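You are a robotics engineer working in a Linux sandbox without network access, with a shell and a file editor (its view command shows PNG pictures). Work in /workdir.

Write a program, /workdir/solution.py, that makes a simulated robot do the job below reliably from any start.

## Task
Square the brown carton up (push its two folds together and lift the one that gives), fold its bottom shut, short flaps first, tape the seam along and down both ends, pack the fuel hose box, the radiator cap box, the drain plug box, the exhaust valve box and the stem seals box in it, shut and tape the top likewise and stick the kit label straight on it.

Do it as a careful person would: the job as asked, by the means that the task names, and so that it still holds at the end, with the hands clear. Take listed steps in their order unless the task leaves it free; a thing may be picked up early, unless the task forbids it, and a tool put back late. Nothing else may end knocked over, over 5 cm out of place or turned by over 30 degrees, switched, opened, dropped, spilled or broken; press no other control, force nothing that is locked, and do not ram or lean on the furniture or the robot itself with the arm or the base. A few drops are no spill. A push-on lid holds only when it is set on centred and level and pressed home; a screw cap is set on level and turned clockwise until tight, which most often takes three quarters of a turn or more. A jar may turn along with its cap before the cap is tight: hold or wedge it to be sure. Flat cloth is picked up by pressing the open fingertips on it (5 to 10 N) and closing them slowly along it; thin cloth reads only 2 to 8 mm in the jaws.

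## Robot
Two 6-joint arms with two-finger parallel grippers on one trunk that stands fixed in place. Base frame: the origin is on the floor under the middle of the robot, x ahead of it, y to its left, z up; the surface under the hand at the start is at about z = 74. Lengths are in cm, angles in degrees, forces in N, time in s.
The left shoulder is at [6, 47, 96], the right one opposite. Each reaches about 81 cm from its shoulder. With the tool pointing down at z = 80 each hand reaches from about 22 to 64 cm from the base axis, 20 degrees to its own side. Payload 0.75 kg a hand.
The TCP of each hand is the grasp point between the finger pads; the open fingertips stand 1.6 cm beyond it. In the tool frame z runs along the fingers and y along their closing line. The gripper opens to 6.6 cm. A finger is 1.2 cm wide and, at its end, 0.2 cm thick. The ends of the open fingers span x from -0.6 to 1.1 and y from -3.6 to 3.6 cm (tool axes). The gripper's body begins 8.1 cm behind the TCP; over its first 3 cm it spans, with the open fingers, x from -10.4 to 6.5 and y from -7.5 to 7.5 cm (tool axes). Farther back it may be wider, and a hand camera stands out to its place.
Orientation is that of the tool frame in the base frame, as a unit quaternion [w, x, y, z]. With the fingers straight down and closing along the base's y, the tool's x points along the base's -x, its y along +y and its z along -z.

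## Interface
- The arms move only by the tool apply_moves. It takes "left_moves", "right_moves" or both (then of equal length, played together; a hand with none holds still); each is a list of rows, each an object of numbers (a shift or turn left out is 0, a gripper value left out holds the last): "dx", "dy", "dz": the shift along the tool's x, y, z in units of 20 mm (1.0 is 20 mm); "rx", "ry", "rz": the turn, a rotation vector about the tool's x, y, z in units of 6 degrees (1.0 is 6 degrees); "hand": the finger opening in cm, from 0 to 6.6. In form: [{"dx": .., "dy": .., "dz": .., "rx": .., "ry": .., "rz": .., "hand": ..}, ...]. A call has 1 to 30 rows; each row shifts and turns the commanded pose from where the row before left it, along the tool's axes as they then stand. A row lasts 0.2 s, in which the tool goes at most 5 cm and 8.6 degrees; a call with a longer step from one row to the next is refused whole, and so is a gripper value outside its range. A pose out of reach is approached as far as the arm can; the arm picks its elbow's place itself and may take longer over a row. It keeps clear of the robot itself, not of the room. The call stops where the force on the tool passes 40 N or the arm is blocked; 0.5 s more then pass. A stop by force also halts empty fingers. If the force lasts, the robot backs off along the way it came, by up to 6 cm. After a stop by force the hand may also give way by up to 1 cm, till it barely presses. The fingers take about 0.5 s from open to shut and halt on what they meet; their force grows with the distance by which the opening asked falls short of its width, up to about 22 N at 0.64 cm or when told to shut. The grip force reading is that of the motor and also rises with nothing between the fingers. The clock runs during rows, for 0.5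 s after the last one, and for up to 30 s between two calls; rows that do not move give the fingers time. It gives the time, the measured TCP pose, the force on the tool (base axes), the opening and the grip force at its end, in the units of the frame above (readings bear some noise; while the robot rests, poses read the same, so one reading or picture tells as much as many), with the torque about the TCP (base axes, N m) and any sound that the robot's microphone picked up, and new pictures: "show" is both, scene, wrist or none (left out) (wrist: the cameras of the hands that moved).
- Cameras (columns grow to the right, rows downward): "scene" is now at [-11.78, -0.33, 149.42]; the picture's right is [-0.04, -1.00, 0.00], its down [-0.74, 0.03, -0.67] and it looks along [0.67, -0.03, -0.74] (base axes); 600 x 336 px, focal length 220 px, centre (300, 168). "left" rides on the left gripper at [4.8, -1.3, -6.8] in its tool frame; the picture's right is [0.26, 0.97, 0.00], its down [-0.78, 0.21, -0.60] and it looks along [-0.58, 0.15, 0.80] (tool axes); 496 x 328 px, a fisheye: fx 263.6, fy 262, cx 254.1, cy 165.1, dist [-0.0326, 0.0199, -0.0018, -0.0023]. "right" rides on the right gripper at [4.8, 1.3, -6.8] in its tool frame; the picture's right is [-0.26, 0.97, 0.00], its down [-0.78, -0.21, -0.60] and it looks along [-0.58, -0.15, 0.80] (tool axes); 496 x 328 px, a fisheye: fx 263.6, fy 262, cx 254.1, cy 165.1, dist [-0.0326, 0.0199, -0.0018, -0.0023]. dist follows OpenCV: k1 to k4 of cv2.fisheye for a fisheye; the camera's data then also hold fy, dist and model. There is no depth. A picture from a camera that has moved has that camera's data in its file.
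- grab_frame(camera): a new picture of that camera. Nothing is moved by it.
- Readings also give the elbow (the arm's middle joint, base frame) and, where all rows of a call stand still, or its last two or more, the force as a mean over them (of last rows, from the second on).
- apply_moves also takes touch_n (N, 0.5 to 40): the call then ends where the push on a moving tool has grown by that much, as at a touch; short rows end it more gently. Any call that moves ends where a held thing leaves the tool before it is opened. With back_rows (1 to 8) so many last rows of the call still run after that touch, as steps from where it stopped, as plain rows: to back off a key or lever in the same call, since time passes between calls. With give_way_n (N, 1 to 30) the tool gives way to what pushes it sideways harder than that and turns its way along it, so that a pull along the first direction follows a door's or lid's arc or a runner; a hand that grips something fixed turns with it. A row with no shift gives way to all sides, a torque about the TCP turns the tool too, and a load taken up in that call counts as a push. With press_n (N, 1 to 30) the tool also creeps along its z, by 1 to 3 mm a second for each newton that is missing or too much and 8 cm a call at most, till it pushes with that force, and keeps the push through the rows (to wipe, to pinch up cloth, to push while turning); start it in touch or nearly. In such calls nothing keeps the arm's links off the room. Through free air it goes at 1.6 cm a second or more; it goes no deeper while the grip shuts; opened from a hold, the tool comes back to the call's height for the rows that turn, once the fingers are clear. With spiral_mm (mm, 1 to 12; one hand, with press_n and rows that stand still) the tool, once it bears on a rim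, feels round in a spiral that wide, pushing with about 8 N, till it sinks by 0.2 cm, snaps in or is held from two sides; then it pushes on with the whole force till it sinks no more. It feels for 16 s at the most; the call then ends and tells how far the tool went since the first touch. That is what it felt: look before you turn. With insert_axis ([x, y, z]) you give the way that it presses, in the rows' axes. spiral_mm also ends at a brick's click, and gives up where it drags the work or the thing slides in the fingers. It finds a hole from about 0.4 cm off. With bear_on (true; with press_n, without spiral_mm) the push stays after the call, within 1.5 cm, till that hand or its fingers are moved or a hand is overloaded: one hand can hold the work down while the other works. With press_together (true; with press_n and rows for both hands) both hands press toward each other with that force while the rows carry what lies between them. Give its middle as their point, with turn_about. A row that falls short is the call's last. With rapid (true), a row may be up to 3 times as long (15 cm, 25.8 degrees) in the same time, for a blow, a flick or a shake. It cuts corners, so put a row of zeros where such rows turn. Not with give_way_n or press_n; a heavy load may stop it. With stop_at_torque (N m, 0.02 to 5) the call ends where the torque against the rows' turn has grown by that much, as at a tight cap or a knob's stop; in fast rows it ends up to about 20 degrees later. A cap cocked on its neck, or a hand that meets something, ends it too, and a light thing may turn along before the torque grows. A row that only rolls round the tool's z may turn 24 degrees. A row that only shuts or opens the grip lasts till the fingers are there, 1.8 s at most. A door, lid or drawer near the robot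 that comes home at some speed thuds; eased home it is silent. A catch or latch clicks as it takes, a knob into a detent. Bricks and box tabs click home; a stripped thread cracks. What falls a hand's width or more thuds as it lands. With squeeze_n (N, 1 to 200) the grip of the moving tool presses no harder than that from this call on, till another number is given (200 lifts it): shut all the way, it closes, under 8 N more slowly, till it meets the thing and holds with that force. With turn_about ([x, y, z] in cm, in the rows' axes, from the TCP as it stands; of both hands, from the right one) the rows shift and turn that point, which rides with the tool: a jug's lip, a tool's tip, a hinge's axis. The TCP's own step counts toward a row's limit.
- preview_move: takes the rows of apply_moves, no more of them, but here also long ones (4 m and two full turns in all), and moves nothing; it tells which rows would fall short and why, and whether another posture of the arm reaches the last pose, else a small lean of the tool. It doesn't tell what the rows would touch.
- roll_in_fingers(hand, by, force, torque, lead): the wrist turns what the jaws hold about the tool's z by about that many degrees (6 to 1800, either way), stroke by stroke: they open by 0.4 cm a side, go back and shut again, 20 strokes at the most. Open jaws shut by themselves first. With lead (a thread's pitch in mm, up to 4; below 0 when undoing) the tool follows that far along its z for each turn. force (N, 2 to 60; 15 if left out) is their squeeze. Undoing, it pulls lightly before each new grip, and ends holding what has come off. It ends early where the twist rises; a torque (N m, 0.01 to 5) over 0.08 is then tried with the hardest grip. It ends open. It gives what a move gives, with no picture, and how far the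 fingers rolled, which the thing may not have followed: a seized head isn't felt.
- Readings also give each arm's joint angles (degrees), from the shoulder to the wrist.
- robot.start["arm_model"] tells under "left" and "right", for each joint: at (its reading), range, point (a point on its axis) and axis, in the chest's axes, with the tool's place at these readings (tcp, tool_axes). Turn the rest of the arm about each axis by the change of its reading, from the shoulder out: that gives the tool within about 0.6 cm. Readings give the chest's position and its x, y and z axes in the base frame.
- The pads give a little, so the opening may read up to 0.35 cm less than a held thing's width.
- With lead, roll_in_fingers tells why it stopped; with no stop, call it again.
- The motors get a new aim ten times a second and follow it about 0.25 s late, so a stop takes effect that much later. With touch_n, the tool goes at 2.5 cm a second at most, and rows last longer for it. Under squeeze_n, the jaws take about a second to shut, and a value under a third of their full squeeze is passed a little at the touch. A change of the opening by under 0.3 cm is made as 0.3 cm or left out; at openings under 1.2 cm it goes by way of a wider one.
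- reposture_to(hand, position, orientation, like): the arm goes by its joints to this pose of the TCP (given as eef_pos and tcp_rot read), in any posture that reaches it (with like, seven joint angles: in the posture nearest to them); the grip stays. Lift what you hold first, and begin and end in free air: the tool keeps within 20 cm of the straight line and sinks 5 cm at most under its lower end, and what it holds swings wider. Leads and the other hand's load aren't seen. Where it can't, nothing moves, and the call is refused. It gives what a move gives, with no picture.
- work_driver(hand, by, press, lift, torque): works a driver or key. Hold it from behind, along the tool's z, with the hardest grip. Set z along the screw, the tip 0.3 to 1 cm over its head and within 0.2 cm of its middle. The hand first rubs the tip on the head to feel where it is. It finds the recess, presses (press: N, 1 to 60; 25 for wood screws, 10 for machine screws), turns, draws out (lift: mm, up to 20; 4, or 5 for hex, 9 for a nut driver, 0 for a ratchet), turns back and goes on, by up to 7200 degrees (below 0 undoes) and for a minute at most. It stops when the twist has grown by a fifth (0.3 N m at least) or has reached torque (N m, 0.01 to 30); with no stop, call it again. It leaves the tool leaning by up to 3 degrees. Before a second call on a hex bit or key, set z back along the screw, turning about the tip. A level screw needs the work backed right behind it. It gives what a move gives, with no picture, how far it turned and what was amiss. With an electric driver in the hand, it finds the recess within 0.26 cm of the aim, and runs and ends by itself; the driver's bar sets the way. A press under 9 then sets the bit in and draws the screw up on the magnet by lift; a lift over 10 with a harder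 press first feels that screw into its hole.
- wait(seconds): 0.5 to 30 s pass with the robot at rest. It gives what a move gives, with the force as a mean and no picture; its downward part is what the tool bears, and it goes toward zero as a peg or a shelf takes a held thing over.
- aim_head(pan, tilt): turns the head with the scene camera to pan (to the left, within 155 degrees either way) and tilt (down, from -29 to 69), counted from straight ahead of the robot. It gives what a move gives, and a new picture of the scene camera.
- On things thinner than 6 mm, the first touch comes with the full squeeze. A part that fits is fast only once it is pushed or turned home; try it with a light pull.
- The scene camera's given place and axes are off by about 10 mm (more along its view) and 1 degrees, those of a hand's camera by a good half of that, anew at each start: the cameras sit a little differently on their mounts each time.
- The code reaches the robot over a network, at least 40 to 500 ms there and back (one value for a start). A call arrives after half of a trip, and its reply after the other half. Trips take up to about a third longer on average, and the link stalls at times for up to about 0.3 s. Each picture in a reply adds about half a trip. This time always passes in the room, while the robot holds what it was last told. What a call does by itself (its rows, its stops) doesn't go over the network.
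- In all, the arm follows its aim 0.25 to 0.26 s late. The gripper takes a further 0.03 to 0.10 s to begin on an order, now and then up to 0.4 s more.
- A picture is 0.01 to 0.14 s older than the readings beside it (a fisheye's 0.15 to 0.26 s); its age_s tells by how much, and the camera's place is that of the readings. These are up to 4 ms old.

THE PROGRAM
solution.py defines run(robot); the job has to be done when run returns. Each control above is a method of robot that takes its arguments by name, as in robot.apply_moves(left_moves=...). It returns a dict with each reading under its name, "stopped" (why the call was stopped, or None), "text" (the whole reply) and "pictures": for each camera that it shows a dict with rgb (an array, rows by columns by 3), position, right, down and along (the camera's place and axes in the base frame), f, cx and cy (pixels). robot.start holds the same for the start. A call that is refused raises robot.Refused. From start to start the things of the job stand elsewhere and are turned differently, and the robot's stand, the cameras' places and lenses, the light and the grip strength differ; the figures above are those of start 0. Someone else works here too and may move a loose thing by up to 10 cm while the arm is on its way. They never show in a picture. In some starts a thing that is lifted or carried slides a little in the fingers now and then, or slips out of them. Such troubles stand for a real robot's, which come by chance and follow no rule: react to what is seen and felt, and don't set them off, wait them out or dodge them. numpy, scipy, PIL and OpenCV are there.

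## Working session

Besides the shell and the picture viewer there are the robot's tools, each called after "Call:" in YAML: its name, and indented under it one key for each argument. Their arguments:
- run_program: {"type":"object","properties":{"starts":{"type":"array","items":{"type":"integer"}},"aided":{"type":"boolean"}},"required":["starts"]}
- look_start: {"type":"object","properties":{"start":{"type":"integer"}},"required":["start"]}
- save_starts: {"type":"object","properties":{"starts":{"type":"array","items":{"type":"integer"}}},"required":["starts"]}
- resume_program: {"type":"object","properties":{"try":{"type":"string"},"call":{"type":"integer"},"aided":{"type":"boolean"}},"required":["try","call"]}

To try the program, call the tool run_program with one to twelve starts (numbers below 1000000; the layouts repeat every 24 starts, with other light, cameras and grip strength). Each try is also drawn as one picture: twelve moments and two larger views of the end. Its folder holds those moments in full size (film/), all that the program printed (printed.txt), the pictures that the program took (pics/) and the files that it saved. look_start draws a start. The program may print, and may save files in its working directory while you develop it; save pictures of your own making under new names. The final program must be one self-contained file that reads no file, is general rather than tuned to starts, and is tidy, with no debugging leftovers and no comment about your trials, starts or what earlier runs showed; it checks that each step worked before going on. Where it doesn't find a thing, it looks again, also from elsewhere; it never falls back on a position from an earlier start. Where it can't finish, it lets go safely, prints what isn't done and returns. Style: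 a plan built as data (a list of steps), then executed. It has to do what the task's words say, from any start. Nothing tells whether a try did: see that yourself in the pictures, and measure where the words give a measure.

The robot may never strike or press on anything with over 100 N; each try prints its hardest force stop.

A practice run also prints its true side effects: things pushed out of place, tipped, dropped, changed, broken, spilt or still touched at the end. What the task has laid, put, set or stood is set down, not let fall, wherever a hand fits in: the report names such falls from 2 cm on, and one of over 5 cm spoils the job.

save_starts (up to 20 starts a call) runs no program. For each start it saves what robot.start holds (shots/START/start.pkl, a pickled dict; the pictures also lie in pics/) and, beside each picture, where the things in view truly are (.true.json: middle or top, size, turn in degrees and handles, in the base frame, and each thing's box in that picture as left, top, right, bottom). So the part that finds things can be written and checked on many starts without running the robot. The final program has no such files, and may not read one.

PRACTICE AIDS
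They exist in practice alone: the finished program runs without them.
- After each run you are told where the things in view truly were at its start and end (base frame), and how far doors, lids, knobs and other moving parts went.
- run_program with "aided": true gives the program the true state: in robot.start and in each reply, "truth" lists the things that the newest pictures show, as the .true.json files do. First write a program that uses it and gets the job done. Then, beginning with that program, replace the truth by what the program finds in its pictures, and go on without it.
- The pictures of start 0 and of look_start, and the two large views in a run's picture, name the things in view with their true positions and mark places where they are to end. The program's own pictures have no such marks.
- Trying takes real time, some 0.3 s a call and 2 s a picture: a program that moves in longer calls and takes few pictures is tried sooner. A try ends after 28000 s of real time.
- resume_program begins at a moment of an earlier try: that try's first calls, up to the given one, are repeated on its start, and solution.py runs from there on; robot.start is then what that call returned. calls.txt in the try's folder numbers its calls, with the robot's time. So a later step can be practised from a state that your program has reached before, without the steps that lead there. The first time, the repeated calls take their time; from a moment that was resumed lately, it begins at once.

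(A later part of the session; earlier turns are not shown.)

```bash
cd /workdir && sed -n 1,460p src/steps.py
```

```text
# ---------------------------------------------------------------- the steps

BOXES = {'fuel hose box': (10, 4.5, 4), 'radiator cap box': (6.2, 5.5, 4), 'drain plug box': (9, 4.8, 2.6),
         'exhaust valve box': (10.5, 2.8, 2.8), 'stem seals box': (6, 4.5, 2.2)}
PACKING = {'drain plug box': (7.3, 0, 12), 'exhaust valve box': (-3.4, 0, -3), 'fuel hose box': (1.5, 0, 0),
           'radiator cap box': (7.5, 2.6, 6), 'stem seals box': (1.0, 4, 0)}
SIDE = {'left': 1, 'right': -1}
OPEN = 6.6
PARKED = {hand: Pose([22, 64 * s, 102], rot(Z, 30 * s) @ DOWN) for hand, s in SIDE.items()}
READY = {hand: Pose([32, 32 * s, 102], DOWN) for hand, s in SIDE.items()}
GAZES = [(0, 57), (20, 62), (-20, 52)]
LOOKOUTS = [(75, 40, 65, -30, 85, -5), (25, 25, 80, 30, 75, -90), (35, -5, 130, 25, 25, -100),
            (40, 0, 140, 125, 30, 10), (20, 30, 90, 65, 80, 45), (60, 10, 95, 0, 25, 130)]


def both(value):
    return dict.fromkeys(HANDS, value)


def leaning(toward, tilt, camera=-1):
    """The tool pointing down and `toward` a level direction, its camera under it (-1) or over it (1)."""
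    return frame(toward * sin(tilt) - Z * cos(tilt), x=camera * (toward * cos(tilt) + Z * sin(tilt)))


class Job:
    """The robot and what it knows about the things on the table."""

    def __init__(self, robot):
        self.rig = Rig(robot)
        self.eyes = Eyes(self.rig)
        self.carton, self.boxes, self.gun, self.label = None, dict.fromkeys(BOXES), None, None
        self.site = self.bench = self.hold = self.taken_at = None
        self.outcomes, self.bare = [], set(TAPE_RUNS)

    def search(self, what, look):
        """What look() finds with the head, which turns elsewhere if need be."""
        for pan, tilt in GAZES:
            if (pan, tilt) != GAZES[0]:
                self.rig.robot.aim_head(pan=pan, tilt=tilt)
            found = look()
            if (pan, tilt) != GAZES[0]:
                self.rig.robot.aim_head(pan=GAZES[0][0], tilt=GAZES[0][1])
            if found:
                return found
        raise Trouble(f'{what} is not to be seen')

    def see_boxes(self):
        self.boxes = self.search('a box', lambda: self.eyes.boxes(list(self.boxes)))

    def see_gun(self):
        self.gun = self.search('the tape gun', self.eyes.gun)

    def see_label(self):
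        self.label = self.search('the label', self.eyes.label)

    def see_carton(self):
        """Looks for the carton in the foreseen outcomes of its last handling, and as it was before."""
        guesses, self.outcomes = self.outcomes + [self.carton], []
        self.carton = self.eyes.carton(guesses)
        return self.carton

    def approach(self, poses, **options):
        """Brings the hands to poses(carton), anew whenever the carton is then seen elsewhere."""
        for _ in range(3):
            before = self.carton.pose
            self.rig.move(poses(self.carton), **options)
            shift, turn = self.see_carton().pose.gap(before)
            if shift < 1.5 and turn < 6:
                break
        return self.carton


def survey(job):
    rig, eyes = job.rig, job.eyes
    rig.robot.aim_head(pan=0, tilt=57)
    for hand in HANDS:
        rig.anchor(hand, READY[hand])
    rig.move(PARKED, speed=22, grip=both(OPEN))
    shots = [('scene', None, eyes.view())]
    for hand in HANDS:
        rig.move({hand: READY[hand]}, speed=22)
        for q in LOOKOUTS:
            rig.move({hand: swing(hand, rig.aim[hand], pose_for(hand, q))}, speed=22, spin=40, rest=2)
            shots.append((hand, rig.joints(hand), eyes.view(hand)))
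        rig.move({hand: swing(hand, rig.aim[hand], READY[hand]) + [PARKED[hand]]}, speed=22, spin=40)
    job.carton = eyes.calibrate(shots)
    rig.rebase()
    job.see_boxes()
    job.see_gun()
    job.see_label()
    job.site = Pose([46, max(job.gun.p[1] + 30, job.label.p[1] + 39, -2), TABLE])
    job.bench = Pose([35.5, max(job.gun.p[1] + 19, job.label.p[1] + 22, -8), TABLE], rot(Z, 138))


def level(pose):
    return Pose(pose.p * (1, 1, 0), rot(Z, heading(pose.R[:, 0])))


def footing(carton):
    """The level frame on the table under the carton, its y toward the left wall."""
    return Pose([*carton.pose.p[:2], TABLE], rot(Z, heading(carton.pose.R[:, 0]) - 90))


def outside(points, pose, size):
    """How far the nearest of the points lies outside a block (negative inside)."""
    beyond = np.abs(pose.inv() @ points) - np.asarray(size) / 2
    return (np.linalg.norm(np.maximum(beyond, 0), axis=-1) + np.minimum(beyond.max(-1), 0)).min()


def rim(name):
    """Points around a box, just over its foot."""
    length, width, height = BOXES[name]
    return np.array([(x * length / 2, y * width / 2, 1 - height / 2) for x in np.linspace(-1, 1, 5) for y in (-1, 0, 1)])


FINGERS = np.array([(x * (0.85 + 0.36 * up), y * (3.6 + 0.45 * up), TIP - up)
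                    for up in (0, 1.5, 3, 4.5) for x in (-1, 0, 1) for y in (-1, 1)])


def box_grip(job, name):
    """The handiest way to take a box with the left hand, in the box's axes, and how awkward it is."""
    box, (length, width, height) = job.boxes[name], BOXES[name]
    best = np.inf, None
    for flip, shift, tilt, lean, skew in product((0, 180), (0, -length / 5, length / 5), (0, 15, -15, 30, -30, 45, -45),
                                                 (0, 4 * height, -4 * height), (0, 10, -10, 20, -20)):
        cost = abs(shift) / 2 + abs(tilt) / 10 + abs(lean) / 2 + abs(skew) / (OPEN - width)
        if cost < best[0]:
            grip = tip_at([shift, 0, max(-0.4, height / 2 - 2.2)], rot(Z, flip + skew) @ rot(X, lean) @ rot(Y, tilt) @ DOWN)
            q = joints_for('left', box @ grip)
            if joint_room(q) > 5:
                room = min([outside(box @ grip @ FINGERS, job.boxes[other], BOXES[other]) for other in job.boxes if other != name] + [1.2])
                best = min(best, (cost + 8 * (1.2 - room) + abs(q[5]) / 400, grip), key=lambda option: option[0])
    return best


def take_box(job, name):
    """Lifts a box off the table; returns the grip on it."""
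    rig = job.rig
    for _ in range(8):
        cost, grip = box_grip(job, name)
        if cost > 3 and stretch(job.boxes[name]) > 58:
            draw_near(job, name)
        elif hover(job, name, job.boxes[name] @ grip):
            at = job.boxes[name] @ grip
            rig.move({'left': at.back(3.5)}, speed=8)
            rig.move({'left': at}, speed=5)
            rig.grip({'left': 0}, squeeze_n=10)
            job.taken_at = at
            rig.move({'left': at + 6 * Z}, speed=10)
            if abs(rig.opening('left') - BOXES[name][1]) < 0.5:
                straight = frame(grip.R[:, 2] * vec(1, 0, 1), y=Y * np.sign(grip.R[1, 1]))
                return Pose(straight @ grip.R.T @ grip.p, straight)
            set_box_down(job, at + 0.5 * Z)
            look_for_boxes(job)
    raise Trouble(f'the {name} could not be picked up')


def set_box_down(job, at):
    rig = job.rig
    rig.move({'left': swing('left', rig.aim['left'], at + 8 * Z) + [at + 3 * Z]})
    rig.lower('left', at, 1)
    job.taken_at = None
    rig.grip({'left': OPEN})


def hover(job, name, pose):
    """Looks at a box with the left hand's camera, from behind a pose; tells whether it is where it was taken to be."""
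    rig, planned = job.rig, job.boxes[name]
    rig.move({'left': swing('left', rig.aim['left'], pose @ Pose([3, 0, -6]) + 3 * Z)}, grip={'left': OPEN})
    seen = job.eyes.box(name, planned)
    if seen:
        job.boxes[name] = seen
    else:
        look_for_boxes(job)
    return seen and np.less(seen.gap(planned), (2, 15)).all()


def draw_near(job, name):
    """Drags a box that stands too far off to be gripped toward the left arm, under the fingertips."""
    rig, box = job.rig, job.boxes[name]
    others = [(job.boxes[other], BOXES[other]) for other in job.boxes if other != name] + [(footing(job.carton), (28, 41, 8))]

    def ease(way):
        swept = np.vstack([box @ rim(name) + share * way for share in np.linspace(0.1, 1, 10)])
        return min([outside(swept, *other) for other in others] + [2]) - np.linalg.norm(way) / 10
    ways = [length * rot(Z, turn) @ X for length in range(3, 34, 2) for turn in range(60, 220, 10)]
    way = max((way for way in ways if stretch(box + way) < 56), key=ease)
    finger = tip_at(BOXES[name][2] / 2 * Z - BOXES[name][1] / 6 * unit(way), leaning(unit((box.p - SHOULDER['left']) * (1, 1, 0)), 25))
    if hover(job, name, within_reach('left', finger + box.p)):
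        at = within_reach('left', finger + job.boxes[name].p)
        rig.move({'left': at + 2 * Z}, grip={'left': 1.5})
        depth = rig.press(lambda depth: {'left': at + -depth * Z}, 0.3, 1.5, 0.6)
        rig.move({'left': at + (way - depth * Z)}, speed=6)
        look_for_boxes(job)


def stretch(pose):
    return np.hypot(*(pose.p - SHOULDER['left'])[:2])


def free_spot(job, name, grip, border):
    """The nearest place left of the border where a box can stand apart from the others."""
    spots = [Pose([x, y, TABLE + BOXES[name][2] / 2], rot(Z, yaw))
             for x in range(28, 62, 2) for y in range(34, 72, 2) for yaw in (0, 90, 180, 270)]
    spots.sort(key=lambda spot: -spot.p[1] + 0.3 * spot.p[0] + spot.gap(job.boxes[name])[1] / 30)
    for apart in (4.5, 3.5, 2.5):
        for spot in spots:
            edge = spot @ rim(name)
            if (edge[:, 1].min() > border and job.eyes.on_table(edge).min() > 1.5 + BOXES[name][2] and stretch(spot) < 56
                    and all(outside(edge, job.boxes[other], BOXES[other]) > apart for other in job.boxes if other != name)
                    and joint_room(joints_for('left', spot @ grip)) > 15):
                return spot
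    raise Trouble(f'there is no room on the table for the {name}')


def make_room(job):
    rig = job.rig
    border = max(job.site.p[1] + 27, 33)
    for _ in range(12):
        cost = {name: box_grip(job, name)[0] for name in job.boxes}
        astray = [name for name, box in job.boxes.items()
                  if (box @ rim(name))[:, 1].min() < border - 1.5 or stretch(box) > 58 or cost[name] > 3]
        if not astray:
            return rig.move(READY, speed=22)
        name = min(astray, key=cost.get)
        grip = take_box(job, name)
        set_box_down(job, free_spot(job, name, grip, border) @ grip)
        look_for_boxes(job)
    raise Trouble('the boxes are still in the way')


def slide_flat(job):
    rig = job.rig
    for slack in (1.5, 1.5, 2, 3, None):
        here = footing(job.see_carton())
        require(slack, 'the flat carton does not slide')
        if job.carton.stands or (np.abs(here.p - job.site.p) < (slack, 4, 1)).all() and here.gap(job.site)[1] < 6 * slack:
            return
        here = footing(job.approach(lambda carton: on_flat(footing(carton), 11), grip=both(OPEN)))
        depth = rig.press(lambda depth: on_flat(here, -depth), 0.5, 2.5, 0.7)
        job.outcomes = [job.carton.carried(job.site @ here.inv()), lying(job.site, 8)]
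        rig.move(on_flat(job.site, -depth), speed=6, spin=15)
        rig.move(on_flat(job.site, 12))


def lying(ground, square):
    """The carton on its front wall, opened this far from lying flat around `ground`."""
    return Carton(ground @ Pose([0, WIDTH / 2 * (1 - cos(square)), WIDTH / 2 * sin(square) + CARD], frame(X, x=Y)), square)


def break_open(job):
    """Pushes the flat carton's two folds together and lifts the right one."""
    rig = job.rig
    for tilt in (36, 42, 30, 38):
        if job.see_carton().square > 17:
            return
        ground = footing(job.approach(lambda carton: at_folds(footing(carton) + 9 * Z, tilt, 0, -2),
                                      grip={'left': OPEN, 'right': 3.5}, squeeze_n=200))
        hands = partial(at_folds, ground, tilt)
        job.outcomes, push = [lying(ground, 60), lying(ground, 29)], -2.0
        rig.move(hands(0, push), speed=8)
        for _ in range(4):
            strain = (rig.lag('left') - rig.lag('right')) @ ground.R[:, 1]
            if strain < 1.7:
                push += 2.6 - 1.1 * strain
                rig.move(hands(0, push), speed=4)
        rig.move(through([hands(angle, push - ease) for angle, ease in [(5, 0), (10, 0), (18, 0.5), (30, 1.3), (45, 1.8), (60, 2)]]), speed=4)
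        opened = job.see_carton().square > 30
        job.outcomes = [lying(ground, 29), lying(ground, 2)]
        if opened:
            rig.move(through([hands(angle, push - 2.3) for angle in (75, 88, 98)]), speed=5)
        back = (85, 70, 55, 40, 25, 20) if opened else (40, 20, 5)
        rig.move(through([hands(angle, push - 3.5) for angle in back] + [hands(back[-1], -3)]), speed=10)
        rig.move({hand: [rig.aim[hand] + vec(0, s, 9), READY[hand]] for hand, s in SIDE.items()})
    raise Trouble('the flat carton does not open')


def flap_grips(top, angle, skew=0.0):
    """The hands' poses that hold both upper short flaps at this angle, the walls `skew` off square."""
    grips = {}
    for hand, s in SIDE.items():
        lean = 0 if hand == 'left' else (heading(top.R[:, 0]) % 360 - 90) / 3
        wall = top @ Pose(on_flap(hand, 'short', 0, 0, 0), rot(Z, skew) @ rot(Y, -s * angle))
        grips[hand] = wall @ Pose([0, 0, 7.2], rot(X, -lean) @ frame(-Z, x=Y))
    return grips


def through(stages):
    return {hand: [stage[hand] for stage in stages] for hand in stages[0]}


def stand_up(job):
    """Lifts the lying carton by its upper bottom flap and sets it down on its top flaps."""
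    rig = job.rig
    if job.carton.stands:
        return
    carton = job.approach(lambda carton: {'left': swing('left', rig.aim['left'], on_back_flap(back_hinge(carton), 0, 38) + vec(-2.4, 0, 8))},
                          grip={'left': OPEN})
    hinge, ground = back_hinge(carton), footing(carton)
    rig.move({'left': [on_back_flap(hinge, 0, 38) + vec(x, 0, 1.2) for x in (-2.4, 1.2)]}, speed=8)
    rig.move({'left': on_back_flap(hinge, 0, 0).turned(ground.R[:, 1], 20, ground @ ((FLAP + DECK) * X))}, speed=8)
    rig.grip({'left': 0}, squeeze_n=200)
    require(holds_card(rig, 'left'), 'the bottom flap was missed')
    job.outcomes = [Carton(Pose([36, 1, 87.6], frame(-Z, x=Y)), 47)]
    rig.move({'left': [on_back_flap(Pose([x, -1, TABLE + z]), rise, rise)
                       for x, z, rise in [(39, 22.5, 30), (40, 24, 60), (42, 21.5, 82), (42, 18.8, 90)]]}, speed=8, spin=25)
    rig.grip({'left': OPEN})
    rig.move({'left': [rig.aim['left'] + vec(0, 6, 5.5), READY['left'] + 6 * Z]})
    require(job.see_carton().stands, 'the carton does not stand')


def true_up(job):
    rig, over = job.rig, 43
    for _ in range(4):
        top = take_short_flaps(job)
        job.outcomes = [Carton(job.carton.pose)]
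        rig.move(through([flap_grips(top, -8, skew) for skew in (0, over / 2, over, over / 2, 0)]), spin=20)
        let_go_of_flaps(rig)
        skew = job.see_carton().square - 90
        if abs(skew) < 4:
            return
        over = 43 - skew if skew < 0 else -25
    raise Trouble('the carton does not stay square')


OUTWARD = {('left', 'short'): X, ('right', 'short'): -X, ('left', 'long'): -Y, ('right', 'long'): Y}


def deck(carton):
    """The level frame between the upper long hinges of the standing carton, its x toward the left hand's end."""
    return Pose(carton.pose.p + HINGE_HEIGHT['front'] * Z, rot(Z, 120 + wrap(heading(carton.pose.R[:, 0]) - 120, 180)))


def on_flap(hand, kind, angle, radius, off=0.5):
    """The point, in the deck's axes, this far from a flap's hinge and off its outer face."""
    out = OUTWARD[hand, kind]
    hinge = out * (LENGTH + CARD) / 2 - CARD * Z if kind == 'short' else out * (WIDTH + CARD) / 2
    return hinge + radius * (Z * cos(angle) - out * sin(angle)) + off * (out * cos(angle) + Z * sin(angle))


def folding_short(hand, angle, off=0.3):
    """The open jaws astride a short wall, the inner finger on its flap."""
    tilt, radius = (np.interp(angle, (-30, 20, 60, 120), stages) for stages in ((38, 35, 30, 12), (7, 6, 5, 4.6)))
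    R = rot(Z, 90 + 90 * SIDE[hand]) @ rot(X, -15) @ rot(Y, -tilt) @ frame(-Z, x=Y)
    return tip_at(on_flap(hand, 'short', angle, radius, off) + SIDE[hand] * Y - R[:, 1] * OPEN / 2, R)


def fold_short_flaps(job, creasing):
    """Folds both in; the `creasing` hands pinch theirs against the wall, so that it stays down."""
    rig = job.rig
    first = min(job.carton.upper('short'))
    if first > 45 or max(job.carton.upper('long')) > 35:
        return
    rig.move({hand: deck(job.carton) @ folding_short(hand, first, 4) + 6 * Z for hand in HANDS}, grip=both(OPEN))
    top = deck(job.approach(lambda carton: {hand: deck(carton) @ folding_short(hand, first, 4) for hand in HANDS}))
    job.outcomes = [job.carton.folded({wall: 100 if wall in creasing else 57 for wall in HANDS})]
    rig.move({hand: [top @ folding_short(hand, angle) for angle in np.linspace(first, 105, 8)] for hand in HANDS}, speed=8)
    rig.move({hand: [top @ folding_short(hand, 125), top @ tip_at([SIDE[hand] * (LENGTH / 2 - 0.7), SIDE[hand], -4.2], folding_short(hand, 125).R)]
              for hand in creasing}, speed=6)
    rig.grip(dict.fromkeys(creasing, 1.3), squeeze_n=200)
    rig.grip(dict.fromkeys(creasing, OPEN))
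    rig.move({hand: [top @ folding_short(hand, angle, 2) for angle in (90, 60, 30)] + [top @ folding_short(hand, 0, 5)] for hand in HANDS})
    require(min(job.see_carton().upper('short')) > 35, 'the short flaps do not stay folded')


def take_short_flaps(job):
    """Grips both upper short flaps; returns the deck."""
    rig = job.rig

    def grips(carton, back=0):
        poses = flap_grips(deck(carton), min(-8, np.mean(carton.upper('short'))), carton.pose.R[2, 2] * (90 - carton.square))
        return {hand: pose.back(back) for hand, pose in poses.items()}
    rig.move({hand: pose + 8 * SIDE[hand] * Y for hand, pose in grips(job.carton, 6).items()}, grip=both(OPEN))
    rig.move(grips(job.approach(lambda carton: grips(carton, 6))), speed=10)
    rig.grip(both(0), squeeze_n=200)
    require(all(holds_card(rig, hand) for hand in HANDS), 'the short flaps were missed')
    return deck(job.carton)


def let_go_of_flaps(rig):
    rig.grip(both(OPEN))
    rig.move({hand: rig.aim[hand].back(6) for hand in HANDS})


def turn_for_taping(job):
    rig = job.rig
    shift, turn = (job.bench + (deck(job.see_carton()).p[2] - TABLE) * Z).gap(deck(job.carton))
    if shift < 1.5 and turn < 4 or max(job.carton.upper('short')) > 20:
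        return
    here = take_short_flaps(job)
    there = job.bench + (here.p[2] - TABLE) * Z
    job.outcomes = [job.carton.carried(there @ here.inv())]
    rig.move(through([flap_grips(here.toward(there, share), -12) for share in np.linspace(0, 1, 7)]), speed=8, spin=25)
    let_go_of_flaps(rig)
    shift, turn = deck(job.see_carton()).gap(there)
    require(shift < 4 and turn < 15, 'the carton did not follow the hands')


def folding_long(hand, angle, off=0.5):
    tilt, roll, radius = (np.interp(angle, (-30, 10, 50), stages) for stages in ((46, 42, 42), (32, 24, 18), (7, 6.6, 6)))
    return tip_at(on_flap(hand, 'long', angle, radius, off), rot(Y, 18 if hand == 'left' else -roll) @ leaning(-OUTWARD[hand, 'long'], tilt))


def astride_seam(y, z):
    return tip_at([6.5, y, z], leaning(-X, 42))


def holding_short(inside, z):
    """The left hand's lower finger lying flat on its short flap, this far in from the wall."""
    R = rot(Y, 60) @ frame(-Z, x=-Y)
    return tip_at(vec(LENGTH / 2 - inside, -4.3, z) + R[:, 1] * OPEN / 2, R)


ROLLER = 1.4
ROLLER_AT_WALL = LENGTH / 2 + 0.2 + ROLLER
TAPE_RUNS = {'far end': (-17.4, -13), 'seam': (-11.5, 11.5), 'near end': (13.2, 17.6)}


def gun_grip(pitch):
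    """The hand on the tape gun's handle; the gun's axes: origin in the roller, y to the handle, z along the roller."""
    return Pose([3.3, 18.3, 0], frame([0, -cos(pitch), -sin(pitch)], x=[0, -sin(pitch), cos(pitch)]))


def rolling(top, point, lean):
    """The gun along the seam, leaning ahead, its roller at this point in the deck's axes."""
    return top @ Pose(point, frame(Y, y=[sin(lean), 0, cos(lean)]))


def take_gun(job):
    rig = job.rig
    for _ in range(4):
        rig.move({'right': swing('right', rig.aim['right'], (job.gun @ gun_grip(55)).back(10) + 8 * Z)
                  + [(job.gun @ gun_grip(55)).back(7)]}, grip={'right': OPEN})
        seen = job.eyes.near_gun(job.gun)
        if seen and seen.gap(job.gun)[0] < 4:
            job.gun, grip = seen, seen @ gun_grip(55)
            rig.move({'right': [grip.back(5), grip]}, speed=6)
            rig.grip({'right': 0}, squeeze_n=200)
            rig.load['right'] = 1
            rig.move({'right': grip + 20 * Z}, speed=5)
            if holds_gun(rig):
                job.hold = gun_grip(46)
                return rig.move({'right': swing('right', rig.aim['right'], rolling(deck(job.carton), (-18, 0, 4), -10) @ job.hold)}, spin=25)
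            rig.load['right'] = 0
        rig.move({'right': swing('right', rig.aim['right'] + 5 * Z, PARKED['right'])}, grip={'right': OPEN})
        job.see_gun()
    raise Trouble('the tape gun could not be picked up')


def sight_gun(job):
    """Sees how the gun now sits in the hand, and where the carton is."""
    require(holds_gun(job.rig), 'the tape gun slipped out of the hand')
    job.hold = job.eyes.held_gun(job.hold)
    job.carton = job.eyes.slid_carton(job.carton)
    shift, turn = job.hold.gap(gun_grip(46))
    require(shift < 2.4 and turn < 22, 'the tape gun has slid in the hand')
```

```bash
cd /workdir && sed -n 460,880p src/steps.py
```

```text
def carry_gun(job, *stages):
    """Moves the gun over the seam, through stages (x, z, lean) in the deck's axes."""
    job.rig.move({'right': [rolling(deck(job.carton), (x, 0, z), lean) @ job.hold for x, z, lean in stages]}, speed=7, spin=25)


def brace(job, shift):
    """Leans the left hand's hold on the carton along the seam, against the roller's push."""
    job.rig.move({'left': job.rig.aim['left'] + shift * deck(job.carton).R[:, 0]}, speed=4)


def hold_beside_seam(job, y=-6, tilt=45):
    """Moves the left hand off the seam, to hold the carton by one flap; held upright, its pads grip the card."""
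    rig, top = job.rig, deck(job.carton)
    beside = tip_at([0, y, 0], leaning(Y, tilt))
    turn = rig.aim['left'].gap(top @ beside)[1]
    if turn > 15:
        around = [top @ astride_seam(-9, 4), top @ (beside + vec(3, -5, 4))] if turn > 45 else []
        rig.move({'left': [rig.aim['left'] + 6 * Z, *around, top @ beside + 3 * Z]}, speed=10, grip={'left': 3})
        rig.press(lambda depth: {'left': top @ beside + -depth * Z}, 1, 3.5, 2.6)


def stroke(job, way, inward, lean, strain):
    """Rolls the gun along a way in the deck's axes; every 2 cm of tape that stick are heard to rip off the roll."""
    rig, way = job.rig, np.array(way, float)
    rig.move({'right': rolling(deck(job.carton), way[0] - 2 * inward, lean) @ job.hold}, speed=5, spin=25)
    sight_gun(job)
    first, drift = deck(job.carton), np.zeros(3)

    def gun(point, depth):
        top = deck(job.carton)
        return {'right': rolling(top, point - drift + inward * (depth + inward @ (top.inv() @ first.p)), lean) @ job.hold}

    def miss(point):
        off = deck(job.carton).inv() @ sight_roller(job, point, inward) - point
        return np.clip(off - inward * (off @ inward), -1.5, 1.5)
    for _ in range(3):
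        rig.move(gun(way[0], -1.2), speed=5, spin=25)
        depth = rig.press(partial(gun, way[0]), 1, 4, strain)
        off = miss(way[0])
        drift += off
        if abs(off @ Y) < 0.8:
            break
    for leg, (start, end) in enumerate(zip(way, way[1:])):
        if leg:
            hold_beside_seam(job, -6)
        for harder in (0, 0.3, 0.6):
            if harder:
                rig.move(gun(start, depth + harder), speed=3)
            if harder or leg:
                drift += 0.6 * miss(start)
            rig.move(gun(start, depth + harder), speed=3)
            rig.move(gun(end, depth + harder), speed=1.6)
            rips = rig.heard.count('rip')
            if rips >= round(np.linalg.norm(end - start) / 2):
                break
        require(rips, 'the tape does not stick')
    rig.move(gun(way[-1], -1.5), speed=5)


def sight_roller(job, point, inward):
    """Where the roller is that presses on the face through a point; that it touches tells its distance from the head."""
    job.carton = job.eyes.slid_carton(job.carton)
    top = deck(job.carton)
    roller = (job.rig.pose('right') @ job.eyes.held_gun(job.hold).inv()).p
    sight, normal = roller - job.eyes.head, top.R @ inward
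    return roller + sight * ((top @ point - roller) @ normal) / (sight @ normal)


def tape_far_end(job):
    if 'far end' in job.bare:
        sight_gun(job)
        carry_gun(job, (-17, 2, -15), (-16, -3, -25))
        brace(job, -1)
        stroke(job, [(-ROLLER_AT_WALL, 0, z) for z in (-4.9, -0.9)], X, -33, 1.5)
        carry_gun(job, (-14, 3, -20))
        brace(job, 1)


def tape_along_seam(job):
    if 'seam' in job.bare:
        stroke(job, [(x, 0, ROLLER) for x in (-11, -3, 3, 11)], -Z, 8, 1.4)


def tape_near_end(job):
    if 'near end' in job.bare:
        hold_beside_seam(job)
        carry_gun(job, (14.5, 4, 15), (15, 3, 55))
        hold_beside_seam(job, -3.5, 20)
        sight_gun(job)
        brace(job, 1.5)
        stroke(job, [(ROLLER_AT_WALL, 0, z) for z in (-0.5, -4.7)], -X, 55, 1)
        brace(job, -1.5)
        carry_gun(job, (18, -3, 35), (24, 1, 20), (22, 10, 0))


def beside_carton(job):
    """The right hand holding the gun upright, clear of the carton."""
    return rolling(deck(job.carton), (-5, 0, 8), 0) @ gun_grip(46) + -14 * Y


def tear_tape_off(job):
    rig, clear = job.rig, beside_carton(job)
    above = rig.aim['right'] + max(0, clear.p[2] - 3 - rig.aim['right'].p[2]) * Z
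    rig.move({'right': [above, above + 7 * deck(job.carton).R[:, 1], clear]})
    job.hold = job.eyes.held_gun(job.hold)
    rig.move({'left': [rig.aim['left'] + 6 * Z, READY['left']]})


def lay_gun_down(job):
    rig = job.rig
    grip = job.gun @ Pose(job.hold.p, gun_grip(55).R)
    rig.move({'right': swing('right', rig.aim['right'], grip + 20 * Z) + [grip + 8 * Z]}, speed=12, spin=25)
    rig.lower('right', grip, 0.5)
    rig.load['right'] = 0
    rig.grip({'right': OPEN})
    rig.move({'right': [grip.back(8)] + swing('right', grip.back(10) + 8 * Z, PARKED['right'])})
    job.see_gun()
    rig.move({'right': READY['right']}, speed=22)


def is_taped(job):
    """Whether tape runs along the whole upper seam and down both ends; notes where it doesn't."""
    rig, top = job.rig, deck(job.see_carton())
    job.bare = set(TAPE_RUNS)
    if min(job.carton.upper('long')) > 70:
        rig.move({'right': swing('right', rig.aim['right'], top @ Pose([-21, 9, 6], rot(Z, -30) @ DOWN))}, rest=2)
        job.bare = {'far end'} if job.eyes.taped('right', top, *TAPE_RUNS['far end']) < 0.8 else set()
        rig.move({'right': swing('right', rig.aim['right'], READY['right'])})
        job.bare |= {name for name in ('seam', 'near end') if job.eyes.taped('scene', top, *TAPE_RUNS[name]) < 0.8}
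    return not job.bare


def check_tape(job):
    require(is_taped(job), f'tape is lacking on the {" and the ".join(sorted(job.bare))}')


REST_HEIGHTS = (13.62, 8.85, 5.2)
ROLL_GRIPS = (tip_at([12.2, -5.4, -14.4], leaning(Y, 65)), tip_at([12.2, -10, -6], leaning(Y, 72)))


def quarters(carton):
    """By how many quarter turns the carton is off standing bottom up."""
    return round(1 + carton.pose.R[2, 2])


def roll_over(job, quarter):
    """Rolls the carton a quarter turn to the right by a short top flap; a finger first pushes the long one aside."""
    rig, grip = job.rig, ROLL_GRIPS[quarter]
    if quarters(job.carton) > quarter:
        return
    rig.move({'left': swing('left', rig.aim['left'], deck(job.carton) @ (grip + vec(0, -14, 14)))}, grip={'left': 4})
    here = deck(job.approach(lambda carton: {'left': deck(carton) @ (grip + vec(0, -10, 3))}))
    if quarter == 0:
        steady = here @ tip_at([5, 6.5, 0], leaning(-Y, 30))
        rig.move({'right': [steady + 9 * Z, steady + 3 * Z]}, grip={'right': OPEN})
        rig.press(lambda depth: {'right': steady + -depth * Z}, 1, 3, 1.8)
    rig.move({'left': [here @ (grip + -5 * Y), here @ grip]}, speed=5)
    rig.grip({'left': 0}, squeeze_n=200)
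    rig.move({'right': [rig.aim['right'] + 8 * Z, READY['right']]})
    require(holds_card(rig, 'left'), 'the top flap was missed')
    way = []
    for angle in range(0, 91, 10):
        pose = here.toward(job.bench + 5 * Y, angle / 90) @ Pose(R=rot(X, -angle))
        pose.p[2] = TABLE + REST_HEIGHTS[quarter] * cos(angle) + REST_HEIGHTS[quarter + 1] * sin(angle)
        way.append(pose @ Pose(DECK * Z) @ grip)
    job.outcomes = [job.carton.carried(way[-1] @ (here @ grip).inv())]
    job.outcomes[0].flaps['back', 'top'] = 18
    rig.move({'left': [pose + Z for pose in way] + way[-1:]}, speed=8, spin=25)
    rig.grip({'left': 4})
    rig.move({'left': [way[-1].back(8), way[-1].back(8) + 14 * Y]})
    job.bare = set(TAPE_RUNS)
    require(quarters(job.see_carton()) > quarter, 'the carton did not roll over')


def spreading(hand, kind, angle, off):
    """The open jaws astride a flap, the inner finger this far off its inner face."""
    out = OUTWARD[hand, kind]
    R = rot(X, -15) @ frame(-Z, x=Y) if kind == 'short' else frame(-Z - 0.25 * out, x=X)
    return tip_at(on_flap(hand, kind, angle, 6.3, -off) + OPEN / 2 * R[:, 1] * np.sign(R[:, 1] @ out), R)


def spread_flaps(job, kind):
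    rig = job.rig
    for last in (-70, -85, None):
        first = max(job.carton.upper(kind))
        if first < -17:
            return
        require(last, f'the {kind} flaps do not stay spread')
        top = deck(job.approach(lambda carton: {hand: deck(carton) @ spreading(hand, kind, first, 2.5) + 7 * Z for hand in HANDS}, grip=both(OPEN)))
        job.outcomes = [job.carton.folded(dict.fromkeys(PAIRS[kind], -29))]
        rig.move({hand: [top @ spreading(hand, kind, first, 2.5)] + [top @ spreading(hand, kind, angle, 0) for angle in np.linspace(first, last, 4)]
                  for hand in HANDS}, speed=8)
        rig.move({hand: [top @ spreading(hand, kind, -30, 2), top @ spreading(hand, kind, -10, 2) + 7 * Z, READY[hand]] for hand in HANDS})
        job.see_carton()


def pack(job, name):
    rig = job.rig
    if name not in job.boxes:
        return
    x, floor, lean = PACKING[name]
    _, width, height = BOXES[name]
    grip = take_box(job, name)
    rig.move({'left': rig.aim['left'] + 14 * Z})
    top = deck(job.see_carton())
    place = top @ Pose([x, 1, floor + height / 2 - 9.5], rot(Z, 90 * np.sign(grip.R[0, 0])))
    at = (place.turned(top.R[:, 1], -lean) + width / 2 * sin(abs(lean)) * Z) @ grip
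    over = at + (top.p[2] + 15 - at.p[2]) * Z
    rig.move({'left': swing('left', rig.aim['left'], over)})
    rig.move({'left': at + 3 * Z}, speed=10)
    rig.lower('left', at, 1)
    require(abs(rig.opening('left') - width) < 0.6, f'the {name} slipped out of the hand')
    job.taken_at = None
    rig.grip({'left': min(OPEN, width + 1)})
    rig.move({'left': [at.back(4), over]}, speed=10)
    rig.grip({'left': OPEN})
    require(job.eyes.box(name, place, True), f'the {name} is not seen in the carton')
    del job.boxes[name]
    rig.move({'left': swing('left', over, READY['left'])})


LABEL_SPOT = Pose([0, 4.4, 0], rot(Z, 90))


def label_grip(pitch):
    """The hand on the label's free end; the label's axes: origin in its middle, y away from that end."""
    return tip_at([0, -4.1, 0], rot(X, -pitch) @ rot(Z, 15) @ frame(Y, x=-X))


def take_label(job):
    rig = job.rig
    rig.move({'right': PARKED['right']}, speed=22, grip={'right': OPEN})
    job.see_label()
    rig.anchor('right', within_reach('right', job.label @ (label_grip(20) + vec(0, -4, 12))), np.zeros(6))
    rig.move({'right': job.label @ (label_grip(36) + vec(0, -4, 3))}, speed=6)
    label = job.eyes.near_label(job.label)
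    require(label, 'the label is not seen on its feeder')
    rig.grip({'right': 3.5})
    rig.move({'right': [label @ (label_grip(36) + vec(0, back, 1.2)) for back in (-4, -0.5)]}, speed=4)
    rig.grip({'right': 0}, squeeze_n=200)
    rig.move({'right': label @ (label_grip(15) + vec(0, 2, 14))}, speed=5)


def lay_label(job):
    rig = job.rig
    aim = spot = deck(job.see_carton()) @ LABEL_SPOT
    way = [rig.aim['right'].toward(spot @ (label_grip(25) + 11 * Z), share) for share in np.linspace(0, 1, 7)]
    rig.move({'right': way})
    for _ in range(3):
        rig.move({'right': aim @ (label_grip(25) + 3.5 * Z)}, speed=4)
        seen = job.eyes.laid_label(spot @ Pose(1.8 * Z, rot(X, -17)))
        require(seen, 'the label is not in the hand')
        if np.less(level(seen).gap(level(spot)), (1.2, 3)).all():
            break
        aim = level(spot) @ level(seen).inv() @ aim
        rig.move({'right': aim @ (label_grip(25) + 7 * Z)}, speed=6)
    rig.move({'right': aim @ (label_grip(25) + 3.5 * Z)}, speed=4)
    finger = tip_at(spot @ (3 * Y), deck(job.carton).R @ leaning(Y, 40))
    rig.move({'left': [finger + vec(0, 8, 10), finger + 4 * Z]}, grip={'left': 2.5})
    rig.press(lambda depth: {'left': finger + -depth * Z}, 1, 3, 1.2)
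    rig.grip({'right': 1.5})
    rig.move({'right': rig.aim['right'] + -4 * spot.R[:, 1]}, speed=3)
    rig.move({'left': [finger + 6 * Z, READY['left']]})
    rig.move({'right': way[::-1]})
    rig.anchor('right', READY['right'])


def see_laid_label(job):
    """The label on the carton, and where it should be."""
    spot = deck(job.see_carton()) @ LABEL_SPOT
    return job.search('the label', lambda: job.eyes.laid_label(spot)), spot


def press_label(job):
    rig = job.rig
    label, _ = see_laid_label(job)
    for y in (0, -3.8, 3.8):
        at = tip_at(label @ (y * Y), deck(job.carton).R @ frame(-Z, x=X))
        rig.move({'right': at + 3 * Z}, grip={'right': 3.5})
        rig.press(lambda depth: {'right': at + -depth * Z}, 1, 3, 1.2)
        rig.move({'right': at + 3 * Z})
    rig.move({'right': [rig.aim['right'] + 5 * Z, READY['right']]})
    require(Pose.gap(*see_laid_label(job))[1] < 6, 'the label is askew')


def look_for_boxes(job):
    rig = job.rig
    above = rig.aim['left'] + max(0, 90 - rig.aim['left'].p[2]) * Z
    rig.move({'left': [above] + swing('left', above, PARKED['left'])}, speed=22, grip={'left': OPEN})
    job.see_boxes()


def on_flat(ground, height):
    return {hand: ground @ tip_at([0, 14 * s, height + 1.35 - 0.15 * s], leaning(-s * Y, 18)) for hand, s in SIDE.items()}


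def at_folds(ground, tilt, angle, push):
    """The left hand stopping one fold of the flat carton, the right one pushing the other, raised to this angle."""
    lean, height = (np.interp(angle, (20, 55, 88), stages) for stages in ((10, 25, 49), (0.15, 0.8, 1.8)))
    fold = vec(0, push - 3.5 - WIDTH * cos(angle), WIDTH * sin(angle) + np.interp(angle, (0, 50, 80), (0.45, 0, -1.2)))
    return {'left': ground @ tip_at([0, 21.6, height], leaning(-Y, lean)),
            'right': ground @ tip_at(fold, leaning(Y, np.interp(angle, (60, 95), (tilt, 48))))}


def on_back_flap(hinge, rise, pitch):
    return hinge @ Pose(6.8 * vec(-cos(rise), 0, sin(rise)), frame(rot(Y, pitch) @ rot(Z, -35) @ X, x=Y))


def back_hinge(carton):
    return Pose(carton.pose @ carton.flap('back', 'bottom')[0], footing(carton).R) @ Pose([0, 4.5, -0.2])


def holds_card(rig, hand):
    return 0.1 < rig.opening(hand) < 0.8


def push_long_flaps(job, hands, x):
    rig = job.rig
    first = min(job.carton.upper('long'))
    top = deck(job.carton) @ Pose(x * X)
    start = {hand: folding_long(hand, first, 4.5) for hand in hands}
    corner = {hand: top @ (start[hand] + (19 * SIDE[hand] - x) * X) for hand in hands}
    rig.move({hand: [corner[hand], top @ start[hand]] for hand in hands}, grip=dict.fromkeys(hands, 3))
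    job.outcomes = [job.carton.folded({job.carton.long_wall(hand): 90 for hand in hands})]
    rig.move({hand: [top @ folding_long(hand, angle) for angle in np.linspace(first, 90, 8)] for hand in hands}, speed=8)
    rig.press(lambda depth: {hand: top @ folding_long(hand, 90, -depth) for hand in hands}, 1, 3, 2)
    job.see_carton()


def fold_long_top_flaps(job):
    """The boxes leave no room to crease the left short flap, so it is held till the first long flap covers it."""
    rig, top = job.rig, deck(job.carton)
    if max(job.carton.upper('long')) > 35:
        return push_long_flaps(job, HANDS, 2)
    rig.move({'left': [top @ holding_short(*at) for at in [(-1, 8), (4, 6), (4.5, 0.5), (4.5, -2.2)]]}, speed=8)
    job.carton = job.carton.folded({'left': 92})
    push_long_flaps(job, ['right'], 3)
    rig.move({'left': [top @ holding_short(*at) for at in [(4.5, 2), (-6, 4)]]})
    push_long_flaps(job, ['left'], 2)


def hold_seam(job):
    rig, top = job.rig, deck(job.carton)
    rig.move({'left': [top @ folding_long('left', angle, 2) for angle in (90, 65, 40)] + [top @ astride_seam(-2.5, 8)]}, grip={'left': OPEN})
    rig.move({'left': [top @ astride_seam(*at) for at in [(-1.8, 4.5), (-0.4, 2.5), (0, 0.5)]]}, speed=6)
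    rig.press(lambda depth: {'left': top @ astride_seam(0, -depth)}, 1, 3, 2.4)
    rig.move({'right': [rig.aim['right'] + vec(0, -12, 10), READY['right']]})
    require(min(job.see_carton().upper('long')) > 70, 'the long flaps are not held shut')


def holds_gun(rig):
    return 1.6 < rig.opening('right') < 3.2


def withdraw(job):
    """After a trouble: puts down what the hands hold, takes them clear and looks at the carton anew."""
    rig = job.rig
    rig.rebase()
    if rig.load['right'] and holds_gun(rig):
        away = unit((rig.aim['right'].p - job.carton.pose.p) * (1, 1, 0))
        rig.escape('right', rig.aim['right'] + (1.5 * away + 2 * Z))
        rig.escape('right', rig.aim['right'] + vec(-3, -3, 10))
        rig.unwind('right', beside_carton(job))
        lay_gun_down(job)
    if job.taken_at and 1.5 < rig.opening('left') < 6:
        above = rig.aim['left'] + max(0, 98 - rig.aim['left'].p[2]) * Z
        rig.move({'left': above}, speed=8)
        set_box_down(job, job.taken_at)
    rig.load['right'], job.taken_at = 0, None
    rig.grip({hand: min(OPEN, rig.opening(hand) + 2) for hand in HANDS})
    for hand in HANDS:
        back = rig.aim[hand].back(5)
        rig.escape(hand, back + np.clip(102 - back.p[2], 0, 10) * Z)
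    for hand in HANDS:
        rig.unwind(hand, READY[hand])
    if job.carton:
        job.see_carton()


Part = namedtuple('Part', 'name steps done', defaults=[None])
TAPING = [(hold_seam,), (take_gun,), (tape_far_end,), (tape_along_seam,), (tape_near_end,), (tear_tape_off,), (lay_gun_down,), (check_tape,)]
PLAN = [Part('look over the table', [(survey,)]),
        Part('make room for the carton', [(make_room,)]),
        Part('square the carton up', [(slide_flat,), (break_open,), (stand_up,), (true_up,)]),
        Part('shut and tape its bottom', [(turn_for_taping,), (fold_short_flaps, HANDS), (push_long_flaps, HANDS, 0), *TAPING], is_taped),
        Part('turn it over', [(roll_over, 0), (roll_over, 1), (spread_flaps, 'long'), (spread_flaps, 'short')]),
        *[Part(f'pack the {name}', [(pack, name)]) for name in PACKING],
        Part('shut and tape its top', [(turn_for_taping,), (fold_short_flaps, ['right']), (fold_long_top_flaps,), *TAPING], is_taped),
        Part('lay the label on it', [(take_label,), (lay_label,)]),
        Part('press the label on', [(press_label,)])]
ATTEMPTS = 5


def carry_out(job, part):
    """Runs the steps of one part of the plan, from the first again after a trouble; tells whether it got done."""
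    for attempt in range(ATTEMPTS + 1):
        try:
            if attempt:
                withdraw(job)
                if part.done and part.done(job):
                    return True
            if attempt < ATTEMPTS:
                for action, *args in part.steps:
                    action(job, *args)
                return True
        except (Trouble, job.rig.robot.Refused) as trouble:
            print(f'Trouble trying to {part.name}: {trouble}.')
    return False


def run(robot):
    job = Job(robot)
    for number, part in enumerate(PLAN):
        if not carry_out(job, part):
            return print(f'Not done: {"; ".join(part.name for part in PLAN[number:])}.')
    print('The job is done.')
```

```bash
cd /workdir && sed -n 130,340p src/core.py
```

```text
        return None
    swing = heading(wrist)
    lean = heading((wrist[2], np.hypot(*wrist[:2])))
    upper = lean - CRANK - np.degrees(np.arccos((UPPER_ARM**2 + d * d - FOREARM**2) / (2 * UPPER_ARM * d)))
    fore = lean + np.degrees(np.arccos((FOREARM**2 + d * d - UPPER_ARM**2) / (2 * FOREARM * d)))
    M = (rot(Z, swing) @ rot(Y, fore)).T @ pose.R
    roll, bend, spin = heading(M[:, 2]), np.degrees(np.arccos(np.clip(M[2, 2], -1, 1))), heading((-M[2, 0], M[2, 1]))
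    m = MIRROR[hand]
    q = vec(m * swing, upper, fore - upper, m * roll, bend, m * spin)
    if near is not None and abs(wrap(q[3] - near[3])) > 90:
        q[3:] = wrap(q[3] + 180), -bend, wrap(q[5] + 180)
    if near is not None:
        q[[3, 5]] = near[[3, 5]] + wrap(q[[3, 5]] - near[[3, 5]])
    return q


def pose_for(hand, q):
    """The TCP pose at these joint angles."""
    m = MIRROR[hand]
    swing = rot(Z, m * q[0])
    fore = swing @ rot(Y, q[1] + q[2])
    wrist = SHOULDER[hand] + UPPER_ARM * swing @ rot(Y, q[1] + CRANK) @ Z + FOREARM * fore @ Z
    return Pose(wrist, fore @ rot(Z, m * q[3]) @ rot(Y, q[4]) @ rot(Z, m * q[5])).back(-WRIST_TO_TCP)


def swing(hand, start, goal, steps=12):
    """The poses on the way from start to goal when all joints turn evenly."""
    a, b = (joints_for(hand, within_reach(hand, pose)) for pose in (start, goal))
    if a is None or b is None:
        raise Trouble(f'the {hand} hand cannot reach {np.round(goal.p)}')
    return [pose_for(hand, a + (b - a) * (i + 1) / steps) for i in range(steps)]


def within_reach(hand, pose):
    """The pose, leant about the fingertips as far as it takes to keep the elbow bent."""
    tips = pose.back(-TIP).p
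    for lean in range(35):
        leant = pose.turned(np.cross(pose.R[:, 2], tips - SHOULDER[hand]), lean, tips)
        if np.linalg.norm(leant.back(WRIST_TO_TCP).p - SHOULDER[hand]) < 59.5 and joints_for(hand, leant)[1] < 66:
            if lean: LEANS.append((hand, lean))
            return leant
    return pose


def joint_room(q):
    """How many degrees the joints stay off their nearest limit."""
    return -99.0 if q is None else float(min((q - JOINT_RANGE[:, 0]).min(), (JOINT_RANGE[:, 1] - q).min()))


def in_step(paths, shift, turn):
    """Cuts the hands' paths into equally many short steps; wide turns go the way that suits the wrist's joints."""
    steps = {hand: [] for hand in paths}
    for leg in range(1, max(map(len, paths.values()))):
        ends = {hand: (path[min(leg, len(path)) - 1], path[min(leg, len(path) - 1)]) for hand, path in paths.items()}
        count = max(1, int(np.ceil((np.array([a.gap(b) for a, b in ends.values()]) / (shift, turn)).max() - 1e-6)))
        for hand, (a, b) in ends.items():
            line = [a.toward(b, (i + 1) / count) for i in range(count)]
            turns = swing(hand, a, b, count) if a.gap(b)[1] > 25 else line
            steps[hand] += [Pose(at.p, turned.R) for at, turned in zip(line, turns)]
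    return steps


def sag_and_friction(hand, q, load):
    """Per joint, in degrees: how far gravity bends it off its command, and how far friction holds it back."""
    m = MIRROR[hand]
    fore = rot(Z, m * q[0]) @ rot(Y, q[1] + q[2])
    tool = pose_for(hand, q).R[:, 2]
    levers = vec(sin(q[1] + CRANK), sin(q[1] + q[2]), tool @ rot(Z, m * q[0]) @ X)
    shoulder = levers @ (vec(1.13, 0.68, 0.29) + load * vec(0.29, 0.29, 0.19))
    elbow = levers @ (vec(0, 0.44, 0) + load * vec(0, 0.29, 0.19))
    droop = np.cross(Z, tool)
    sag = vec(0, shoulder, elbow, 0.4 * m * droop @ fore[:, 2], 0.13 * droop @ fore @ rot(Z, m * q[3]) @ Y, 0)
    return sag, vec(0.15, 0.35 + 0.48 * abs(shoulder), 0.1 + 0.8 * abs(elbow), 0.15, 0.15, 0.15)


class Rig:
    """The robot, driven by absolute poses; the commands lead the soft joints by their sag and friction."""

    def __init__(self, robot):
        self.robot, self.reply = robot, robot.start
        self.load = dict.fromkeys(HANDS, 0.0)
        self.zero = {hand: np.zeros(6) for hand in HANDS}
        self.heard = ''
        self.aim = {hand: self.pose(hand) for hand in HANDS}
        self.sent = dict(self.aim)
        self.lead = {hand: np.zeros(6) for hand in HANDS}

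    def rebase(self):
        """Commands both hands anew to where they stand."""
        for hand in HANDS:
            try:
                self.anchor(hand, self.pose(hand), self.joints(hand))
            except self.robot.Refused:
                self.aim[hand], self.sent[hand] = self.pose(hand), self.correction(hand).inv() @ self.pose(hand)

    def correction(self, hand):
        """The motion from where the motors read the hand to where it is."""
        return pose_for(hand, self.joints(hand)) @ pose_for(hand, self.joints(hand) - self.zero[hand]).inv()

    def pose(self, hand):
        w, x, y, z = self.reply[hand + '_tcp_rot']
        return self.correction(hand) @ Pose(self.reply[hand + '_eef_pos'], Rotation.from_quat([x, y, z, w]).as_matrix())

    def joints(self, hand):
        return np.delete(self.reply[hand + '_joint angles'], 2) + self.zero[hand]

    def force(self, hand):
        return np.array(self.reply[hand + '_force'])

    def opening(self, hand):
        return self.reply[hand + '_gripper_width']

    def lag(self, hand):
        """By how much something holds the hand back from its aim."""
        return self.pose(hand).p - self.aim[hand].p

    def anchor(self, hand, pose, near=None):
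        """Goes to a pose in free air by an absolute command, from which later rows count."""
        q = joints_for(hand, pose, near) - self.zero[hand]
        sent = pose_for(hand, q - sag_and_friction(hand, q, self.load[hand])[0])
        x, y, z, w = Rotation.from_matrix(sent.R).as_quat()
        self.reply = self.robot.reposture_to(hand=hand, position=sent.p.tolist(), orientation=[w, x, y, z],
                                             like=np.insert(q, 2, 0).tolist())
        self.aim[hand], self.sent[hand], self.lead[hand] = pose, sent, np.zeros(6)

    def _command(self, hand, track):
        """The commands that make the hand follow a track of poses."""
        q, commands = joints_for(hand, self.aim[hand], self.joints(hand)), []
        for pose in track:
            before, q = q, joints_for(hand, pose, q)
            if q is not None and abs(q[5]) < 190:
                q[5] = np.clip(q[5], -172.5, 172.5)
            if joint_room(q) < min(2, joint_room(before) - 0.1):
                raise Trouble(f'the {hand} hand cannot reach {np.round(pose.p)} {q}')
            sag, friction = sag_and_friction(hand, q, self.load[hand])
            self.lead[hand] = np.clip(self.lead[hand] + (q - before) / 0.25, -1, 1)
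            commands.append(pose_for(hand, q - self.zero[hand] - sag + friction * self.lead[hand]))
        return commands

    def move(self, paths, speed=15.0, spin=35.0, grip=None, rest=0, **options):
        """Leads each hand of `paths` through its poses, in step."""
        paths = {hand: [self.aim[hand]] + [within_reach(hand, pose) for pose in np.atleast_1d(path)] for hand, path in paths.items()}
        tracks = in_step(paths, 0.2 * speed, 0.2 * spin)
        commands = in_step({hand: [self.sent[hand]] + self._command(hand, tracks[hand]) for hand in paths}, 4.8, 8.3)
        rows = {}
        for hand, poses in commands.items():
            poses = [self.sent[hand]] + poses + poses[-1:] * rest
            rows[hand] = [self._row(a.inv() @ b, (grip or {}).get(hand)) for a, b in zip(poses, poses[1:])]
            self.aim[hand], self.sent[hand] = paths[hand][-1], poses[-1]
        self.heard, openings = '', {hand: self.opening(hand) for hand in paths}
        for first in range(0, len(poses) - 1, 30):
            self.reply = self.robot.apply_moves(**{hand + '_moves': rows[hand][first:first + 30] for hand in rows}, **options)
            self.heard += ' '.join(line for line in self.reply['text'].splitlines() if line.startswith('heard'))
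            stop = self.reply['stopped']
            if any(float(cm) > 2 for cm in re.findall(r'short by ([\d.]+) cm', self.reply['text'])):
                stop = 'out of reach'
            if stop:
                aims = dict(self.aim)
                self.rebase()
                if 'left the tool' in stop:
                    require(grip or all(self.opening(hand) > max(0.1, openings[hand] / 2) for hand in paths), 'the held thing slipped out')
                else:
                    near = all(self.aim[hand].gap(aims[hand])[0] < 5 for hand in paths)
                    require('blocked' in stop and near and speed > 1.5, f'a move was stopped: {stop}')
                    speed = 1.5
                done = (first + int(re.search(r'row (\d+)', stop)[1])) / len(poses)
                onward = {hand: track[int(done * len(track)):] for hand, track in tracks.items()}
                return self.move(aims | onward, speed=speed, spin=spin, grip=grip, rest=rest, **options)

    def escape(self, hand, pose):
        """Moves a hand toward a pose, as far as its joints allow."""
        q = joints_for(hand, self.aim[hand], self.joints(hand))
        goal = joints_for(hand, within_reach(hand, pose), q)
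        if goal is not None:
            goal = np.clip(goal, *(JOINT_RANGE + (4, -4)).T)
            self.move({hand: [pose_for(hand, q + share * (goal - q)) for share in np.linspace(0.1, 1, 10)]}, speed=8)

    def unwind(self, hand, pose):
        """Brings a hand through free air to a pose, from whatever posture its wrist is in."""
        q = self.joints(hand)
        if q[4] > 10 and abs(q[[3, 5]]).max() < 160:
            return self.move({hand: swing(hand, self.aim[hand], pose)}, spin=25)
        try:
            self.anchor(hand, pose)
        except self.robot.Refused:
            self.escape(hand, self.aim[hand] + vec(8, 20 * np.sign(SHOULDER[hand][1]), 4))
            self.anchor(hand, pose)

    def press(self, poses, depth, limit, strain):
        """Moves the hands to poses(depth), deeper and deeper till they are held back by `strain`; returns the depth."""
        while True:
            self.move(poses(depth), speed=4)
            held = np.mean([self.lag(hand) @ (pose.p - poses(depth + 1)[hand].p) for hand, pose in poses(depth).items()])
            if held > strain - 0.15 or depth >= limit:
                return depth
            depth = min(limit, depth + strain + 0.15 - max(held, 0))

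    def lower(self, hand, pose, doubt):
        """Sets a held thing down at a pose, or where it meets something up to `doubt` higher."""
        self.press(lambda depth: {hand: pose + -depth * Z}, -doubt, 0, 0.7)

    @staticmethod
    def _row(step, opening):
        row = dict(zip(('dx', 'dy', 'dz', 'rx', 'ry', 'rz'), map(float, [*step.p / 2, *turn_vector(step.R) / 6])))
        return row if opening is None else {**row, 'hand': float(opening)}

    def grip(self, openings, **options):
        self.move({hand: self.aim[hand] for hand in openings}, grip=openings, rest=1, **options)
```

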